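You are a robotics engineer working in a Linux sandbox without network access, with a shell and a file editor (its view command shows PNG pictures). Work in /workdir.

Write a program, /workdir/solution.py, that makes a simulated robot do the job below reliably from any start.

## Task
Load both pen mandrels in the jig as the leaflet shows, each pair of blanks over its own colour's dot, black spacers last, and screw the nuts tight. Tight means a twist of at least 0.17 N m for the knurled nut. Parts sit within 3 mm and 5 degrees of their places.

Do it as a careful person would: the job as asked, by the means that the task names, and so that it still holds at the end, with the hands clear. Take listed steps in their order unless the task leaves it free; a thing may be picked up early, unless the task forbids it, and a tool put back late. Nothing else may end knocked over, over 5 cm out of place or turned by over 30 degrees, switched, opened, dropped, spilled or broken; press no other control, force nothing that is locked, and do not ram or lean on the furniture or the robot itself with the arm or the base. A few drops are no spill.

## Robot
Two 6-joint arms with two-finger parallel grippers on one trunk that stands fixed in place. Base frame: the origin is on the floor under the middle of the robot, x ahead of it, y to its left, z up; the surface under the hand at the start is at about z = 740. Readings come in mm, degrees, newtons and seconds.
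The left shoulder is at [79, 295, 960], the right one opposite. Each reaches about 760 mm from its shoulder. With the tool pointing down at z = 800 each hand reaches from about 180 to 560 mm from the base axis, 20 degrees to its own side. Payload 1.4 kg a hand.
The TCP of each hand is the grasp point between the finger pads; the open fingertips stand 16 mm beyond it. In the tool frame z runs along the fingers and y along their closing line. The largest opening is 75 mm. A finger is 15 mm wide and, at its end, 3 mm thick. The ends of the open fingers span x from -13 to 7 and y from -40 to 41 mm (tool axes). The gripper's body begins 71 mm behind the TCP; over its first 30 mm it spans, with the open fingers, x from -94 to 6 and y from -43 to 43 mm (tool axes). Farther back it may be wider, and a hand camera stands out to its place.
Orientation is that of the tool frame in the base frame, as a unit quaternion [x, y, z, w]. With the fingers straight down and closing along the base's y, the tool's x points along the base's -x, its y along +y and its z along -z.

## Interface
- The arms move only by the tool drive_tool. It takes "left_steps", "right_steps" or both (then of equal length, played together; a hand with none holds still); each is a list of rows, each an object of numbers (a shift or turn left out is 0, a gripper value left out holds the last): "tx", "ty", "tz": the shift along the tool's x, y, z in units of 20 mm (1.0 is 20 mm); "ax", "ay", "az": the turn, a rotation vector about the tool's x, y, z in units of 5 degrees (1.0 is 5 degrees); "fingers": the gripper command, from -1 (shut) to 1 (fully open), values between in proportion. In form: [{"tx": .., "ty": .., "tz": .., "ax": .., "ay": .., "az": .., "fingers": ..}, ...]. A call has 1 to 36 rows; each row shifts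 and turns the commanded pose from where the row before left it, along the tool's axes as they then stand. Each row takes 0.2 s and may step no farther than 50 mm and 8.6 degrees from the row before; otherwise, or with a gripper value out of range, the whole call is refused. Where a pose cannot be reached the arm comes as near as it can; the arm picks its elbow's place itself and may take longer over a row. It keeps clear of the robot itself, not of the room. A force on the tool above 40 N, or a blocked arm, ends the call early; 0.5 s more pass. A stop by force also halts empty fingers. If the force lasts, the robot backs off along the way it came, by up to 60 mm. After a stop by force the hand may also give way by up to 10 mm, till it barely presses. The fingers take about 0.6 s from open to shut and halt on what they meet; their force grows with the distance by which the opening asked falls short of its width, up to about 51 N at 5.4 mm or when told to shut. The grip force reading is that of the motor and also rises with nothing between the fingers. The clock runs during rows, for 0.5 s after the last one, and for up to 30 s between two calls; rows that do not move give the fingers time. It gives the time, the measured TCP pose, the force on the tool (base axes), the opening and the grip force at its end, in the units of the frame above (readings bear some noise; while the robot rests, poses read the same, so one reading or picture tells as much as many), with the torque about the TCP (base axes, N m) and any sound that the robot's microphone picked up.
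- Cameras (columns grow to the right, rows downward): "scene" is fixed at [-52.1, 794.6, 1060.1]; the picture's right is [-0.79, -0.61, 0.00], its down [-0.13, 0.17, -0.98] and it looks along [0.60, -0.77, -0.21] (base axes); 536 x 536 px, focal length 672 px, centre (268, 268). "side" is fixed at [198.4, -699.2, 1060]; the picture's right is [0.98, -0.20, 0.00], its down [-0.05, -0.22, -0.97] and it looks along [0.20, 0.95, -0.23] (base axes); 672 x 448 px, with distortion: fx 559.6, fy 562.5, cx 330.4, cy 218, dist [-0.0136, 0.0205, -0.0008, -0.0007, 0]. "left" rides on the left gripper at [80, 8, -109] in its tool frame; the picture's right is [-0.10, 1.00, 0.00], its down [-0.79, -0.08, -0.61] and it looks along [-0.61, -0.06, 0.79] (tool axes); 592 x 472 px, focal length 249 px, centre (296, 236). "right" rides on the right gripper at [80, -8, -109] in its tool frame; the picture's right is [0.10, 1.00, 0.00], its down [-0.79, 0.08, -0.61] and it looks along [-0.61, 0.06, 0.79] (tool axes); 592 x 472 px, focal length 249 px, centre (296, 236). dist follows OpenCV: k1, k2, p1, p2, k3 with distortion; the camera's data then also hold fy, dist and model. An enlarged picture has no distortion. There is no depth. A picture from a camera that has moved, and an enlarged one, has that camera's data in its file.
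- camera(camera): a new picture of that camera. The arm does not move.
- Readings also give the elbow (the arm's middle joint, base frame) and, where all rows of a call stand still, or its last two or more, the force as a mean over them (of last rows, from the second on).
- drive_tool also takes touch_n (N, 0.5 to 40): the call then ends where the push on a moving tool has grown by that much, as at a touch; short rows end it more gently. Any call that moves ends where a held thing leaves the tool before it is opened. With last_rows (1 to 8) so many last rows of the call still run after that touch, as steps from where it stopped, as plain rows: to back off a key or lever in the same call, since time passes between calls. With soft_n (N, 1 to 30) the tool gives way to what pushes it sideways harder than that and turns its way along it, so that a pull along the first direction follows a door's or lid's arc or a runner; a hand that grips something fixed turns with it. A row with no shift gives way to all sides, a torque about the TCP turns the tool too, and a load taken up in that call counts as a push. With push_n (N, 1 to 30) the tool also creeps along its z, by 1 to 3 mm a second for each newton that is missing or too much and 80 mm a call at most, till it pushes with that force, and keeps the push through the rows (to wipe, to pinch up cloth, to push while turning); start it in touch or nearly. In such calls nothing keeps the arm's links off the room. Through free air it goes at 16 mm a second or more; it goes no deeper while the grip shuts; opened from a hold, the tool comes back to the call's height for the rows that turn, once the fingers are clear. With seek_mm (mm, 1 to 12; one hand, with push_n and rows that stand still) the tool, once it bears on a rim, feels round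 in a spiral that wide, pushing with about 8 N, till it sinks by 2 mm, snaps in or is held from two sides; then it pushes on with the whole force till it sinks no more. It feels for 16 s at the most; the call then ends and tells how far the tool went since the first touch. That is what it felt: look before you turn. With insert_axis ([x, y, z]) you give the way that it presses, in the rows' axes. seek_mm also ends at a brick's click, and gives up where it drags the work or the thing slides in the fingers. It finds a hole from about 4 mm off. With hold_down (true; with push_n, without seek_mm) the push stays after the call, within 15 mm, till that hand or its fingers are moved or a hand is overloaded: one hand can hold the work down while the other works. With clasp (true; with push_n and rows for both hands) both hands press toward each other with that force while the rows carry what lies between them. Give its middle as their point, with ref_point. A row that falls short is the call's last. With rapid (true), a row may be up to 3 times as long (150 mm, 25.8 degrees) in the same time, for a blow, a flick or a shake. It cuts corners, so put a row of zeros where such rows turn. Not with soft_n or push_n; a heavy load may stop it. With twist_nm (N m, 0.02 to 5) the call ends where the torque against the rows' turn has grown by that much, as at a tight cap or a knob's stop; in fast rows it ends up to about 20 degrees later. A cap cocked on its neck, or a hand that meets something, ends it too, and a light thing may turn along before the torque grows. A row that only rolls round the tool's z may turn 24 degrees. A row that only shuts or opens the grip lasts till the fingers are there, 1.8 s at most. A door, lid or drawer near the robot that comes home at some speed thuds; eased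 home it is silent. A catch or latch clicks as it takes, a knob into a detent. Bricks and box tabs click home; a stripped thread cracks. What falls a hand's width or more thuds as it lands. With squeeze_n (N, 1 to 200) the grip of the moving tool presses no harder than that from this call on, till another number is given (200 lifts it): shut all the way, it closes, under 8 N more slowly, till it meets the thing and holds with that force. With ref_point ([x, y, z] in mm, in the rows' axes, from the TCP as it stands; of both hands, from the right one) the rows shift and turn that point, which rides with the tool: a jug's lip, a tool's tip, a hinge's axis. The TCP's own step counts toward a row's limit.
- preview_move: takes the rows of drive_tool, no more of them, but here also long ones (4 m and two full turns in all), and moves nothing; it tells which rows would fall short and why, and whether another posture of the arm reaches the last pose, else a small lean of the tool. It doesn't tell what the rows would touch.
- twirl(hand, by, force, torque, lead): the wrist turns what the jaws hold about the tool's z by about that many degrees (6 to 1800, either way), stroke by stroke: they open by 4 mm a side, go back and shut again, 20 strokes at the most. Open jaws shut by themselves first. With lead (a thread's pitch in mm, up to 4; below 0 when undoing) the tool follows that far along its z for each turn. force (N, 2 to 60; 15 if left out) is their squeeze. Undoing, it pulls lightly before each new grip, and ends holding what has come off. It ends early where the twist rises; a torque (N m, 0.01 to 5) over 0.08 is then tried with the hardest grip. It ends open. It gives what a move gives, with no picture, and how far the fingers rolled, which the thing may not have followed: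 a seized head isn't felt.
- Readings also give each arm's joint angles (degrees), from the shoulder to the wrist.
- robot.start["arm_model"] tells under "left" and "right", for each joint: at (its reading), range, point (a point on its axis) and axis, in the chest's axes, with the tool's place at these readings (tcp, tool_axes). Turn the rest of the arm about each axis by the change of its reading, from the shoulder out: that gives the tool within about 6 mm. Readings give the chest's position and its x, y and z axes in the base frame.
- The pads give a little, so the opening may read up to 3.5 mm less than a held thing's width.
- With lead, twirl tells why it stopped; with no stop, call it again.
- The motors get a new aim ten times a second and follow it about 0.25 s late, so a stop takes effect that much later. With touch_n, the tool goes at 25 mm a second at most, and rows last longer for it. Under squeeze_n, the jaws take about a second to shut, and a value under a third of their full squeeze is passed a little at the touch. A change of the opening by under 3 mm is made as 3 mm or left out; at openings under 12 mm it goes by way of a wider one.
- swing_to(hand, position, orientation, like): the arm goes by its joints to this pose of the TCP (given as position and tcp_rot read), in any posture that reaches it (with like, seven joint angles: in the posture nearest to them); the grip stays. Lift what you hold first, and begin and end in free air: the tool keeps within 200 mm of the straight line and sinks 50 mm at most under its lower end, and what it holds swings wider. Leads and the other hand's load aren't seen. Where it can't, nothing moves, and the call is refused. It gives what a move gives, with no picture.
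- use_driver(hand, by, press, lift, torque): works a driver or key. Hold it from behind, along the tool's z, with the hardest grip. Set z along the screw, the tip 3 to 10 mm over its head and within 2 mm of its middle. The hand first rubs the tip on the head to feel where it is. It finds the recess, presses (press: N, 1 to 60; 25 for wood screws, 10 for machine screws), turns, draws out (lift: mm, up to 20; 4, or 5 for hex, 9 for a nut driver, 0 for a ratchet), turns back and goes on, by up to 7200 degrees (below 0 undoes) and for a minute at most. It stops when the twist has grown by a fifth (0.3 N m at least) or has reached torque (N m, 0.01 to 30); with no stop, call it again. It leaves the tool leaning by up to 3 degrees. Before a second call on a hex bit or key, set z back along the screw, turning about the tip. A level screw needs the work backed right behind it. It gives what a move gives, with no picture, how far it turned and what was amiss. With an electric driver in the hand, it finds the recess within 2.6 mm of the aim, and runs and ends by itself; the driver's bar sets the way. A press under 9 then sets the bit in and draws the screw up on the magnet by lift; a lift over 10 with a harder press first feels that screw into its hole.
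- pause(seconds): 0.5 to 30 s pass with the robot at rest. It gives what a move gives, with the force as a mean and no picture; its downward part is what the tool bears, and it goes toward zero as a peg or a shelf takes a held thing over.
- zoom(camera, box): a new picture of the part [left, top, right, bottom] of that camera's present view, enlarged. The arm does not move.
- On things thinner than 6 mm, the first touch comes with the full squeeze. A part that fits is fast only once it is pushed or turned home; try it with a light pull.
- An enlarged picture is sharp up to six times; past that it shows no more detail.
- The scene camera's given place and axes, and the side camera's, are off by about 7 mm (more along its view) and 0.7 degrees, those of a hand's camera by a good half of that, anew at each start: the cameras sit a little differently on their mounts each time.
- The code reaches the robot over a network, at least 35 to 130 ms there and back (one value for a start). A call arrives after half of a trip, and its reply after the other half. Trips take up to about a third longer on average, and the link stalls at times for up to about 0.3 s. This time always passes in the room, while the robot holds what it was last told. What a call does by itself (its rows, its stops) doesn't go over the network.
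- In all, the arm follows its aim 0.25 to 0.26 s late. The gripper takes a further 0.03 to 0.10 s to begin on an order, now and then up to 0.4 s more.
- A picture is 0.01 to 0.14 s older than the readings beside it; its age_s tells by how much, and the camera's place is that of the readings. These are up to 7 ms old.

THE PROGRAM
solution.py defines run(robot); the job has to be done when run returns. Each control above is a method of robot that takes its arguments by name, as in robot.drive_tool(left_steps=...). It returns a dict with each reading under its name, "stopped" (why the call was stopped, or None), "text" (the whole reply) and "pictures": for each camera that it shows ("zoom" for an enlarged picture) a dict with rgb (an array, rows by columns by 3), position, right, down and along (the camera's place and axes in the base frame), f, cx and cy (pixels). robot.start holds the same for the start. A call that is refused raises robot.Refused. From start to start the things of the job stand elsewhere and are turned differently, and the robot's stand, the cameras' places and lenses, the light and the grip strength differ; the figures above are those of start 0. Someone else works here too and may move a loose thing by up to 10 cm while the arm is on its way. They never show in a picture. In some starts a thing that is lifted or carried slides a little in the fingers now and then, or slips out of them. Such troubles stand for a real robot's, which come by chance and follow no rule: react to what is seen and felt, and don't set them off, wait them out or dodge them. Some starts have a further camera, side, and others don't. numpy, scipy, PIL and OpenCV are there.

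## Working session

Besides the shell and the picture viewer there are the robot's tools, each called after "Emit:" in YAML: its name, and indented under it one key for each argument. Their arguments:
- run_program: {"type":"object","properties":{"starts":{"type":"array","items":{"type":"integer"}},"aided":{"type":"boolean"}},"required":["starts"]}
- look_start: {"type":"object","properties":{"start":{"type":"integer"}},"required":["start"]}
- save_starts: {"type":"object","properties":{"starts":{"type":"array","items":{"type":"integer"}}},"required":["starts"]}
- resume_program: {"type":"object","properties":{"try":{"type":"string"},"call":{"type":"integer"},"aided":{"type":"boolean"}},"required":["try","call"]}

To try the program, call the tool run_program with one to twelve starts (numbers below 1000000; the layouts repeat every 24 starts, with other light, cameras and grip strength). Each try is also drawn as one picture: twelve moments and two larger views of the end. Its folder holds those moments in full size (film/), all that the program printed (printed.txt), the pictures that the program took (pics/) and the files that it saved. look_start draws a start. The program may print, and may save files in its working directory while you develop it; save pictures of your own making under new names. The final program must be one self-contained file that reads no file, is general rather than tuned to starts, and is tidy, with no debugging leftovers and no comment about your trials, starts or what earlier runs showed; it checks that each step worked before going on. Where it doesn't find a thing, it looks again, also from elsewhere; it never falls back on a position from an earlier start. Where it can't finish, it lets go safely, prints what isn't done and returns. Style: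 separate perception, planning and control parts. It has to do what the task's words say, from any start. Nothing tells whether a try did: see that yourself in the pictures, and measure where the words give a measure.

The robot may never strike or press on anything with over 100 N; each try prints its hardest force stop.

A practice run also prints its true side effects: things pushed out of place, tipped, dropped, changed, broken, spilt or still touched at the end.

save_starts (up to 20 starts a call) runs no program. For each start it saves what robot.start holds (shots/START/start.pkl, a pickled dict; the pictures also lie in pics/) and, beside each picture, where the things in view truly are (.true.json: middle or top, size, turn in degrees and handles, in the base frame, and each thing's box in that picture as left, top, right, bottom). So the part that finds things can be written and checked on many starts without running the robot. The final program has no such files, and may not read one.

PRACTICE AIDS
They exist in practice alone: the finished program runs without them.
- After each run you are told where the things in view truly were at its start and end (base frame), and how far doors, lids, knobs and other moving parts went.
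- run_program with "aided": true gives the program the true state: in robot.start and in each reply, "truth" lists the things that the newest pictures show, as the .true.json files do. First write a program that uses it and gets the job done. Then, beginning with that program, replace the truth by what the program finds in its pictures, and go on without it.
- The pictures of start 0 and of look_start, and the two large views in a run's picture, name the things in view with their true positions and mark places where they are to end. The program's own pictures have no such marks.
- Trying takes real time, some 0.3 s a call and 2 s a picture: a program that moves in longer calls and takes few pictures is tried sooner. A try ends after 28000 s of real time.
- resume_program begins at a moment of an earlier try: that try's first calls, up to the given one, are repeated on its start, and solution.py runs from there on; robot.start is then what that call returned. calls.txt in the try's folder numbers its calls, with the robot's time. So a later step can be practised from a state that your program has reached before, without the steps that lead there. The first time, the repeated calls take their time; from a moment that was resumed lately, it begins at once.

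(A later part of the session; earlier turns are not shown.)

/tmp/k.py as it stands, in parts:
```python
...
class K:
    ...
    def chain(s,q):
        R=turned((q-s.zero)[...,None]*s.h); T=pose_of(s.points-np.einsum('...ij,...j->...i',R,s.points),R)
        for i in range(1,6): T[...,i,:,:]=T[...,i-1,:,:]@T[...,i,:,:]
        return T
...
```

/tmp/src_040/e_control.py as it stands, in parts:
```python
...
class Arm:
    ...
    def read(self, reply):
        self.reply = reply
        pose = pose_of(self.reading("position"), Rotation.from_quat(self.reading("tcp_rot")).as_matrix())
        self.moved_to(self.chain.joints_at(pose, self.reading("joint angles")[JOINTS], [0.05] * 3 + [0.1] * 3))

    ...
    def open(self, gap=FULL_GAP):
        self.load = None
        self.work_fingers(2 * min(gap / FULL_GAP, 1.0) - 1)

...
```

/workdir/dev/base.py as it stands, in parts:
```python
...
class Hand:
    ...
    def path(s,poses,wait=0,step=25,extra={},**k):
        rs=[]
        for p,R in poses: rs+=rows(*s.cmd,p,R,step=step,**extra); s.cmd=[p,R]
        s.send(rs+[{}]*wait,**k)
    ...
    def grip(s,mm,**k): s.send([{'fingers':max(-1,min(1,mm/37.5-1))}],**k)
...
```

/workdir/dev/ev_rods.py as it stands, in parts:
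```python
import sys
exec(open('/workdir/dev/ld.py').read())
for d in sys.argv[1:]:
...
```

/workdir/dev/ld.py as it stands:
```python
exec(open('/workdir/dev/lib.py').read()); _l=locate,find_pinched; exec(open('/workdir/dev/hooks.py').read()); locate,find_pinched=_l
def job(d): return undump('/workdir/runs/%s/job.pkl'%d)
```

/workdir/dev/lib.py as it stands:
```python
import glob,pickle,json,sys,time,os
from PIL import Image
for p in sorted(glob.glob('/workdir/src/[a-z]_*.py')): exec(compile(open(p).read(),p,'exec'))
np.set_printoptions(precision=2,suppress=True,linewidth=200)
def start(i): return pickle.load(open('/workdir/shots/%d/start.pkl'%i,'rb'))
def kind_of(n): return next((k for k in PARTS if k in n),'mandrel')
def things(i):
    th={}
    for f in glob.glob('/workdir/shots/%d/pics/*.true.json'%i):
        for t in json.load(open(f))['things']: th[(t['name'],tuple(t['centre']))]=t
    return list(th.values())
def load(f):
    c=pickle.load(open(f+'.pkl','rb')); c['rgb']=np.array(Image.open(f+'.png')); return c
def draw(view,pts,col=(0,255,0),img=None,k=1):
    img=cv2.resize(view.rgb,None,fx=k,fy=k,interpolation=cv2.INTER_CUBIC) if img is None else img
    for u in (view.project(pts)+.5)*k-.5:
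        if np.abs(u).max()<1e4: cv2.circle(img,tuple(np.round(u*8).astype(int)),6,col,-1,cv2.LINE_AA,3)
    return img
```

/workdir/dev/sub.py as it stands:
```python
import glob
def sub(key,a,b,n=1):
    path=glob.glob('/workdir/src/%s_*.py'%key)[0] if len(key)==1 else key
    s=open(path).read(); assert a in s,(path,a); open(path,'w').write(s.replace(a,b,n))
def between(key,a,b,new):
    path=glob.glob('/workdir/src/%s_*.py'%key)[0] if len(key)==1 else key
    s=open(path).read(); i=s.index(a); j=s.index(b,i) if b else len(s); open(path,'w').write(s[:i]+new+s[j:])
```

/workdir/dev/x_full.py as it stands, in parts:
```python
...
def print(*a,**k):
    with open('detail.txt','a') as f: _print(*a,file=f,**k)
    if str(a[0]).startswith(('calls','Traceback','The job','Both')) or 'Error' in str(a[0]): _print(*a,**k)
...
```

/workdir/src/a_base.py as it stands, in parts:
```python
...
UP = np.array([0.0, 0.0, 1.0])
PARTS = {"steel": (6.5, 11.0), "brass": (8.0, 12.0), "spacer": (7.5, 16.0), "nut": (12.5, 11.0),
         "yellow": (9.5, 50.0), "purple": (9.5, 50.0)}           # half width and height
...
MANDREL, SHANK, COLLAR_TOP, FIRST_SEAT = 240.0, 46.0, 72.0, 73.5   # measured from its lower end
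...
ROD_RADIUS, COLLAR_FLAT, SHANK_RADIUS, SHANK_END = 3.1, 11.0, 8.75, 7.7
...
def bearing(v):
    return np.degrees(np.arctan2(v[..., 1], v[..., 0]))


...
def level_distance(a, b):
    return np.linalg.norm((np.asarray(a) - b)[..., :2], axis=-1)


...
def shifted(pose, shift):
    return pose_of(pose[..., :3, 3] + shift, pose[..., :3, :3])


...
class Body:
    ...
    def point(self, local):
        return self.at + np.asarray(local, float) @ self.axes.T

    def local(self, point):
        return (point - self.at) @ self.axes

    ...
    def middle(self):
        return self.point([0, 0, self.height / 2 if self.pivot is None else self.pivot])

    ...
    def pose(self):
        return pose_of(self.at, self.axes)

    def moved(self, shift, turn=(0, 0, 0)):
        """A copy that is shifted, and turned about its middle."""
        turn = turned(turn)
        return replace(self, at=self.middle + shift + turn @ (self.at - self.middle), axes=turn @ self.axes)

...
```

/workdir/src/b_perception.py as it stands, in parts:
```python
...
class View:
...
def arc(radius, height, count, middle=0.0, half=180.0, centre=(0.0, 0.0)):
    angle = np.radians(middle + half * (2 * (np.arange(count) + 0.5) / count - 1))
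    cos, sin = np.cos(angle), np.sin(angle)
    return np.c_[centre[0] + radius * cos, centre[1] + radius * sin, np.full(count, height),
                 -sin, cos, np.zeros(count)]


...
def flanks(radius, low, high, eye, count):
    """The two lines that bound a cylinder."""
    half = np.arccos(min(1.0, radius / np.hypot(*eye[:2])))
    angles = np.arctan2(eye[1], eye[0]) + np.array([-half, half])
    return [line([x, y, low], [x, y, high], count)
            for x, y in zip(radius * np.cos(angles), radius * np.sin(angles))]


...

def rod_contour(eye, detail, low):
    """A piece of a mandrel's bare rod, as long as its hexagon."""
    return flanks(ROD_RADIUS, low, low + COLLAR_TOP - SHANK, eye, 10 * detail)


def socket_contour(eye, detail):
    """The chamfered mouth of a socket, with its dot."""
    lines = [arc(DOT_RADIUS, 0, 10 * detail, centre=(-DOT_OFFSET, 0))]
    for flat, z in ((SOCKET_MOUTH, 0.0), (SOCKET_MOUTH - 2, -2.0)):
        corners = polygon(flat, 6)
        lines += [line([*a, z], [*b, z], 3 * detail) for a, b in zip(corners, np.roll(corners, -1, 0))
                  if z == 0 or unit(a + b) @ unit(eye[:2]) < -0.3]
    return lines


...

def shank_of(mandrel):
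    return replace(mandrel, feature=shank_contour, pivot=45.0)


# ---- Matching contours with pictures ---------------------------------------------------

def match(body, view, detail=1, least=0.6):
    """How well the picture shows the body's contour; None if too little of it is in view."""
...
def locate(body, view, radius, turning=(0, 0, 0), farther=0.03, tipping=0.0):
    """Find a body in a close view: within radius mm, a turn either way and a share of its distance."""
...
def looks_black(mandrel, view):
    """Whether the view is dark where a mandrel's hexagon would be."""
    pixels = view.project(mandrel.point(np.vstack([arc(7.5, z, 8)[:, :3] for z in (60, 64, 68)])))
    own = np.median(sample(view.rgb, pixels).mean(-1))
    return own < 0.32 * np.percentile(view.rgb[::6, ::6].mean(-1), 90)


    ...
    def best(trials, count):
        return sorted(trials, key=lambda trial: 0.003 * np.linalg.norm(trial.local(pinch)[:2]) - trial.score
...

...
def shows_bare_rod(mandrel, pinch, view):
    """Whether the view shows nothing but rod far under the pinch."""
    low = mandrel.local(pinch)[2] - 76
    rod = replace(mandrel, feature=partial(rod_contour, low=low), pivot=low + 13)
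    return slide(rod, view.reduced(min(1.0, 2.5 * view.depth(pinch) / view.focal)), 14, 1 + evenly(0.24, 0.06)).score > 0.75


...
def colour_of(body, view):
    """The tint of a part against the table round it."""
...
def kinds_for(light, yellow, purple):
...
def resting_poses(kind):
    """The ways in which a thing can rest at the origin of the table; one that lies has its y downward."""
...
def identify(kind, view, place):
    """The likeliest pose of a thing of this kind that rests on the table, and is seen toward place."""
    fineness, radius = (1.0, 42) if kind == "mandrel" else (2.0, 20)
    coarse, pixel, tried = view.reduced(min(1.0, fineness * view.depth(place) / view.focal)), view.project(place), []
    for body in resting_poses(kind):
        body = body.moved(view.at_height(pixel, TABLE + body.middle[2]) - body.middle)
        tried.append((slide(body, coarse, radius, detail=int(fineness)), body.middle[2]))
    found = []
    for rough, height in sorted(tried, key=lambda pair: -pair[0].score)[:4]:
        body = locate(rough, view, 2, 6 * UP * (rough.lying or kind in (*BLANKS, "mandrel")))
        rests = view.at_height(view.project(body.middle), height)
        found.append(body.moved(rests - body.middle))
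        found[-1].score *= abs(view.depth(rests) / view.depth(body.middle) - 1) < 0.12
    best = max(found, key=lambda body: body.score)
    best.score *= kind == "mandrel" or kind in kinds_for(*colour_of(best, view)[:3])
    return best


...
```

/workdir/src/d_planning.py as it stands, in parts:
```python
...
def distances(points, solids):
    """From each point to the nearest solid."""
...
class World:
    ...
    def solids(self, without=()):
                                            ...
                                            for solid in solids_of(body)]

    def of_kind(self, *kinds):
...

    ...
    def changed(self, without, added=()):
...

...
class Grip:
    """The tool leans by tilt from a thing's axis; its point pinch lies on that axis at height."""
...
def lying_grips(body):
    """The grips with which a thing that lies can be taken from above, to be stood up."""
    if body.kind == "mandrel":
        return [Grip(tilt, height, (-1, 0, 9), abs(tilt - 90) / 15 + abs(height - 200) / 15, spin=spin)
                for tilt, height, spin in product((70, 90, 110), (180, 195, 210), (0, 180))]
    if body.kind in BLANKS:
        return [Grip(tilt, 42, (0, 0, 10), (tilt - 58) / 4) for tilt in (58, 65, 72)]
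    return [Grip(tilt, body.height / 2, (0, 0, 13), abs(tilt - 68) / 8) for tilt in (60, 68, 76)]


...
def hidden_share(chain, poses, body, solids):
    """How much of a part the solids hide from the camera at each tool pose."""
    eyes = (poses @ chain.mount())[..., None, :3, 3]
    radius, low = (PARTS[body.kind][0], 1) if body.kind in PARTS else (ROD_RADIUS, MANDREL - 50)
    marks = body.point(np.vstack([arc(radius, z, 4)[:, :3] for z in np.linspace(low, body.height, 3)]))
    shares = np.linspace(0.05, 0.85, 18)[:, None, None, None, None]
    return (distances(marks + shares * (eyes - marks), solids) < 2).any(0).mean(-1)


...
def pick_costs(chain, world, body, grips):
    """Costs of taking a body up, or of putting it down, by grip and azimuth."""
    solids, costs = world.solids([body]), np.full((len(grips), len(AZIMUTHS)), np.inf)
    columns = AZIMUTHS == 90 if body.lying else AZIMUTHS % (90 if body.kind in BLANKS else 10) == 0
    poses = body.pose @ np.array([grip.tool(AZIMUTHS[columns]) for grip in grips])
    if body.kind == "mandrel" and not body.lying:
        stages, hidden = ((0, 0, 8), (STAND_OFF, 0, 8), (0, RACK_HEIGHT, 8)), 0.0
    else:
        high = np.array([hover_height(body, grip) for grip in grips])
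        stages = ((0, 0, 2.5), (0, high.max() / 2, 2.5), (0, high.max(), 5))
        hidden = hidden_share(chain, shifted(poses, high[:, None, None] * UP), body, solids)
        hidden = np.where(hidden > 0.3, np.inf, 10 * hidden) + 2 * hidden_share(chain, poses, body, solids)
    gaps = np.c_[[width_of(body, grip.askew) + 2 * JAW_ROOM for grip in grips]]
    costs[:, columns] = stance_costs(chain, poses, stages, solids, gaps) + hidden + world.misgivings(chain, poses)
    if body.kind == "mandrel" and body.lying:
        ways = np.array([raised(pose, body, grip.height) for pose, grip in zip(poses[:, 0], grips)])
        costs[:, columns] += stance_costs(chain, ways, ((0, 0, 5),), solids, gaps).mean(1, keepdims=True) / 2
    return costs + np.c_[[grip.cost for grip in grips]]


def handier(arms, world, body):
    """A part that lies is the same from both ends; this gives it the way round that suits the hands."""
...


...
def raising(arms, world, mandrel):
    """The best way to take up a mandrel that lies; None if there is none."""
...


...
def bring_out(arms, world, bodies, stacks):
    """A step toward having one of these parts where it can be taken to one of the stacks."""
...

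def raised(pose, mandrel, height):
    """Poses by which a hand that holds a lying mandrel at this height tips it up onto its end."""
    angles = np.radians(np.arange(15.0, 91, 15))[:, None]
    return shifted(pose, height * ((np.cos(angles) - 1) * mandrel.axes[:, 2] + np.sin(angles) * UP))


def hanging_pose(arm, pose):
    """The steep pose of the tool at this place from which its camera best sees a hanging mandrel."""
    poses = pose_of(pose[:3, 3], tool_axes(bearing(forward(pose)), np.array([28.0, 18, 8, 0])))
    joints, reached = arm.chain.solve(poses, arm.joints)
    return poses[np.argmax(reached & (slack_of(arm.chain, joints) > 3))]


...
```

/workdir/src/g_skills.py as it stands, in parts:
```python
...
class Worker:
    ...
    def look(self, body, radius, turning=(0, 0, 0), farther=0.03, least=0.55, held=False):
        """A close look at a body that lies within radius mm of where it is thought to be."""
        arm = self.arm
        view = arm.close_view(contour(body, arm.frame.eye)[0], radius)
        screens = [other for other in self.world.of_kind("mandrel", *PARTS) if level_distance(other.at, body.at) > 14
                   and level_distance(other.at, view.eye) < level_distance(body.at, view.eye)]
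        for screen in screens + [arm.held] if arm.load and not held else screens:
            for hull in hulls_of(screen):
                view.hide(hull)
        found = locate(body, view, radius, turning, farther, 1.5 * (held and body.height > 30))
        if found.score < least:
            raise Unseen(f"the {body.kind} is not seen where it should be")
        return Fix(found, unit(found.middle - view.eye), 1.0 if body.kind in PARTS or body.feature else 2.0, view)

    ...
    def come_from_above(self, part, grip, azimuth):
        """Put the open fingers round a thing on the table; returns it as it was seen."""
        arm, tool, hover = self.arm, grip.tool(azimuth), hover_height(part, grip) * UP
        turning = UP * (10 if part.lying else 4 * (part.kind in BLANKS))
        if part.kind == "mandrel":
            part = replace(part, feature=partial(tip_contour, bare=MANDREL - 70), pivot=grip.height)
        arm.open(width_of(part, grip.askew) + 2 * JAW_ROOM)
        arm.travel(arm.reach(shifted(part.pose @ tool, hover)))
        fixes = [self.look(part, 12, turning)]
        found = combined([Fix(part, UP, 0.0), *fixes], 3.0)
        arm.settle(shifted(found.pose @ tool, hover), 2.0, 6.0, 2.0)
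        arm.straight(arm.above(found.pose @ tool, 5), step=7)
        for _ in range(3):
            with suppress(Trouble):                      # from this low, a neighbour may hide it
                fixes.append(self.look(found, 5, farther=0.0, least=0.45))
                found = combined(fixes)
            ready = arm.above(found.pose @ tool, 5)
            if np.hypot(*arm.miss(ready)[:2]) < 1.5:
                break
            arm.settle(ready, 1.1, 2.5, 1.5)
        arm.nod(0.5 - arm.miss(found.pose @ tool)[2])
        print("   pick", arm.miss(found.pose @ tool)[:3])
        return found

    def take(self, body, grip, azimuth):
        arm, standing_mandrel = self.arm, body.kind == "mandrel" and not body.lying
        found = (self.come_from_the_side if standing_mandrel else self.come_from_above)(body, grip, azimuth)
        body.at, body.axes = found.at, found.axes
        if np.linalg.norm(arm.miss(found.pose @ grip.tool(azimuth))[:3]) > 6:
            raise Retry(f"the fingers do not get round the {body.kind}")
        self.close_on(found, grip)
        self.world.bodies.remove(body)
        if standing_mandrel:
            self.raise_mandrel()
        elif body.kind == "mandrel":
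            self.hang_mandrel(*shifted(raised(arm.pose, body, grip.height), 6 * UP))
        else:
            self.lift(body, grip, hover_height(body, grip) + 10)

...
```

```bash
cd /workdir; cat dev/ev_plan.py | head -30; python3 - <<'E'
import sys; sys.path.insert(0,'/workdir/dev')
from sub import *
sub('b','''    best.score *= kind == "mandrel" or kind in kinds_for(*colour_of(best, view)[:3])''','''    best.score *= looks_black(best, view) if kind == "mandrel" else kind in kinds_for(*colour_of(best, view)[:3])''')
sub('b','''def shank_of(mandrel):
    return replace(mandrel, feature=shank_contour, pivot=45.0)
''','''def shank_of(mandrel):
    return replace(mandrel, feature=shank_contour, pivot=45.0)


def rod_of(mandrel, middle):
    return replace(mandrel, feature=partial(rod_contour, middle=middle), pivot=middle)
''')
between('b','def rod_contour(','def socket_contour','''def rod_contour(eye, detail, middle):
    """A piece of a mandrel's bare rod."""
    return flanks(ROD_RADIUS, middle - 13, middle + 13, eye, 10 * detail)


''')
sub('b','''    low = mandrel.local(pinch)[2] - 76
    rod = replace(mandrel, feature=partial(rod_contour, low=low), pivot=low + 13)
''','''    rod = rod_of(mandrel, mandrel.local(pinch)[2] - 63)
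''')
sub('d','''    radius, low = (PARTS[body.kind][0], 1) if body.kind in PARTS else (ROD_RADIUS, MANDREL - 50)
    marks = body.point(np.vstack([arc(radius, z, 4)[:, :3] for z in np.linspace(low, body.height, 3)]))
''','''    radius, *ends = (PARTS[body.kind][0], 1, body.height) if body.kind in PARTS else (ROD_RADIUS, 175, 205)
    marks = body.point(np.vstack([arc(radius, z, 4)[:, :3] for z in np.linspace(*ends, 3)]))
''')
sub('d','''        return [Grip(tilt, height, (-1, 0, 9), abs(tilt - 90) / 15 + abs(height - 200) / 15, spin=spin)
                for tilt, height, spin in product((70, 90, 110), (180, 195, 210), (0, 180))]''','''        return [Grip(tilt, height, (-1, 0, 7), abs(tilt - 90) / 15 + abs(height - 200) / 15, spin=spin)
                for tilt, height, spin in product((55, 72, 90, 108, 125), (182, 196, 210), (0, 180))]''')
sub('d','''        ways = np.array([raised(pose, body, grip.height) for''','''        ways = np.array([raised(chain, pose, body, grip.height) for''')
between('d','def raised(','def hanging_pose','''def raised(chain, pose, mandrel, height):
    """Poses by which a hand that holds a lying mandrel at this height draws it up till it hangs."""
    ways = -np.outer(np.linspace(0, height, 9), mandrel.axes[:, 2])
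    level = ways[np.abs(level_distance(pose[:3, 3] + ways, chain.points[0]) - 370).argmin()]
    angles = np.radians(np.arange(15.0, 91, 15))[:, None]
    return shifted(pose, (1 - np.cos(angles)) * level + np.sin(angles) * height * UP)


''')
sub('g','raised(arm.pose, body, grip.height)','raised(arm.chain, arm.pose, body, grip.height)')
sub('g','''            part = replace(part, feature=partial(tip_contour, bare=MANDREL - 70), pivot=grip.height)
''','''            part = rod_of(part, grip.height)
''')
sub('g','''        found = locate(body, view, radius, turning, farther, 1.5 * (held and body.height > 30))
''','''        found = locate(body, view, radius, turning, farther, 1.5 * (held and body.height > 30))
        if body.kind == "mandrel" and body.lying:        # its rod looks the same all along
            found = found.moved(found.axes[:, 2] * ((body.middle - found.middle) @ found.axes[:, 2]))
''')
E
cat > dev/ev_lie.py <<'E'
import sys
exec(open('/workdir/dev/ld.py').read())
kind=sys.argv[1]; rng=np.random.default_rng(1); ok=n=0
for d in sys.argv[2:]:
    J=job(d); W=J.world; W.mishaps=[]
    if kind=='mandrel':
        for s in W.stacks: s.bodies=s.bodies[:0]
        W.bodies=[b for b in W.bodies if b.at[2]<760 and b.kind!='mandrel' or b is W.of_kind('mandrel')[0]]
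    out=[]
    for t in range(400):
        b=resting_poses(kind)[0]; b=replace(b,feature=None,pivot=None)
        spot=W.spots[rng.integers(len(W.spots))]+np.r_[rng.normal(size=2)*25,0]
        b=b.moved(0.,rng.uniform(0,360)*UP); b=b.moved((spot-b.at)*[1,1,0])
        pts=b.point(np.outer(np.linspace(0,b.height,12),UP))
        if distances(pts,W.solids()).min()<(12 if kind=='mandrel' else PARTS[kind][0]+2) or b.at[0]<200: continue
        W2=W.changed([],[b]); t0=time.time()
        if kind=='mandrel': T=raising(J.arms,W2,b)
        else:
            b2=handier(J.arms,W,b); W2=W.changed([],[b2]); T=bring_out(J.arms,W2,[b2],W2.stacks[:1]); b=b2
        n+=1; ok+=T is not None
        out.append('%s:%d:%s'%(b.middle[:2].round().astype(int),bearing(b.axes[:,2]),T and ('%s%d/%.0f'%(T.arm.side[0],T.grip.tilt,T.cost) if T.body is b else 'other')))
        if len(out)>=8: break
    print(d,' '.join(out).replace('[ ','['))
print(ok,'of',n)
E
python3 dev/ev_lie.py mandrel 040_start7 040_start9 040_start10 040_start18 040_start19
```

```text
exec(open('/workdir/dev/lib.py').read())
class Fake:
    def __init__(s,st): s.start=st
def world_of(st):
    W=World(); T=things(st); M=[t for t in T if 'mandrel' in t['name']]; ax=yawed(M[0]['yaw']+90.); c=np.mean([t['centre'] for t in M],0)*[1,1,0]+740*UP
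    W.clutter=[column(c+[-110,215,0],110)]
    W.jig=Body('jig',c+ax@[-30,-250,0],ax,colours=('yellow','purple')); W.bodies=[W.jig,Body('rack',c,ax)]
    for t in T:
        k=kind_of(t['name']); W.bodies.append(Body(k,np.r_[t['centre'][:2],751 if k=='mandrel' else 740.],ax if k=='mandrel' else yawed(float(t['yaw']))))
    W.stacks=[Stack(W.jig,s) for s in (1,-1)]; W.mark_spots()
    return W
if __name__=='__main__':
  for st in map(int,sys.argv[1:]) if sys.argv[1:] else range(24):
    W=world_of(st); R=Fake(start(st)); arms=[Arm(R,h,W) for h in ('left','right')]; out=[]; t=time.time()
    for n in range(30):
        if all(s.needs is None for s in W.stacks): break
        T=next_transfer(arms,W)
        if not T: out.append('STUCK '+str([s.needs for s in W.stacks])+str([b.at[:2].round() for s in W.stacks for b in W.loose(s.needs)])); break
        b=T.body; o='%s%s%d%s%s:%.0f'%(b.kind[:2],T.arm.side[0].upper(),T.grip.tilt,'l%d'%T.grip.lean*bool(T.grip.lean),'a%d'%T.grip.askew*bool(T.grip.askew),T.cost)
        if isinstance(T.goal,Body): out.append('[%s>%d,%d]'%(o,*T.goal.at[:2])); W.bodies.remove(b); W.bodies.append(T.goal)
        else: out.append(o+('*' if b.kind in BLANKS and T.leaving%90 else '')); b.at=T.goal.seat(b); b.axes=W.jig.axes; T.goal.bodies.append(b)
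    print(st,' '.join(out),'%.0fs'%(time.time()-t))
040_start7 [589  62]:71:None [619  27]:27:None [439 -130]:1:None [540 -70]:13:None [296 -297]:-124:None [430 -126]:0:None [511 -98]:76:None [304 -165]:-170:None
040_start9 [399  87]:-45:None [500  -5]:60:None [491  30]:112:None [559 -351]:-56:None [295  38]:-86:None [680 -82]:25:None [512 -182]:18:None [712 176]:37:None
040_start10 [311 131]:-171:None [669 244]:-10:None [587 -29]:-39:None [332 289]:144:None [467 -242]:-57:None [695 207]:60:None [267 312]:178:None [720 258]:29:None
040_start18 [202 -181]:-134:None [233 -136]:154:None [291 -92]:-118:None [332 -151]:-133:None [407 -156]:42:None [386  31]:-146:None [248 187]:177:None [387 -23]:-177:None
040_start19 [407 115]:-134:None [519  16]:-105:None [418 -237]:-138:None [509 196]:129:None [334 -287]:-157:None [700 -108]:8:None [585 -77]:60:None [390 246]:117:None
0 of 40
```

```bash
cd /workdir; wc -l src/*; ls dev | head -100
```

```text
   216 src/a_base.py
   815 src/b_perception.py
   214 src/c_calibration.py
   662 src/d_planning.py
   274 src/e_control.py
   175 src/f_survey.py
   499 src/g_skills.py
   131 src/h_job.py
  2986 total
base.py
build.py
det.sh
dry.py
dryall.sh
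ds.py
ev_blank.py
ev_cases.py
ev_collar.py
ev_det.py
ev_floor.py
ev_fric.py
ev_hand.py
ev_held.py
ev_held2.py
ev_lean.py
ev_lie.py
ev_loc.py
ev_map.py
ev_part.py
ev_patch.py
ev_plan.py
ev_play.py
ev_re.py
ev_rods.py
ev_route.py
ev_see.py
ev_shape.py
ev_stray.py
ev_survey.py
ev_tap.py
ev_tip.py
ev_tip2.py
ev_why.py
hooks.py
kin.py
last.sh
ld.py
lib.py
mont.py
per.py
pnp.pkl
routes.pkl
sh_survey.py
sub.py
x_full.py
x_hand.py
x_inject.py
x_l1.py
x_m1.py
x_m2.py
x_n1.py
x_play.py
x_pulse.py
x_settle.py
x_short.py
x_survey.py
x_sync.py
```

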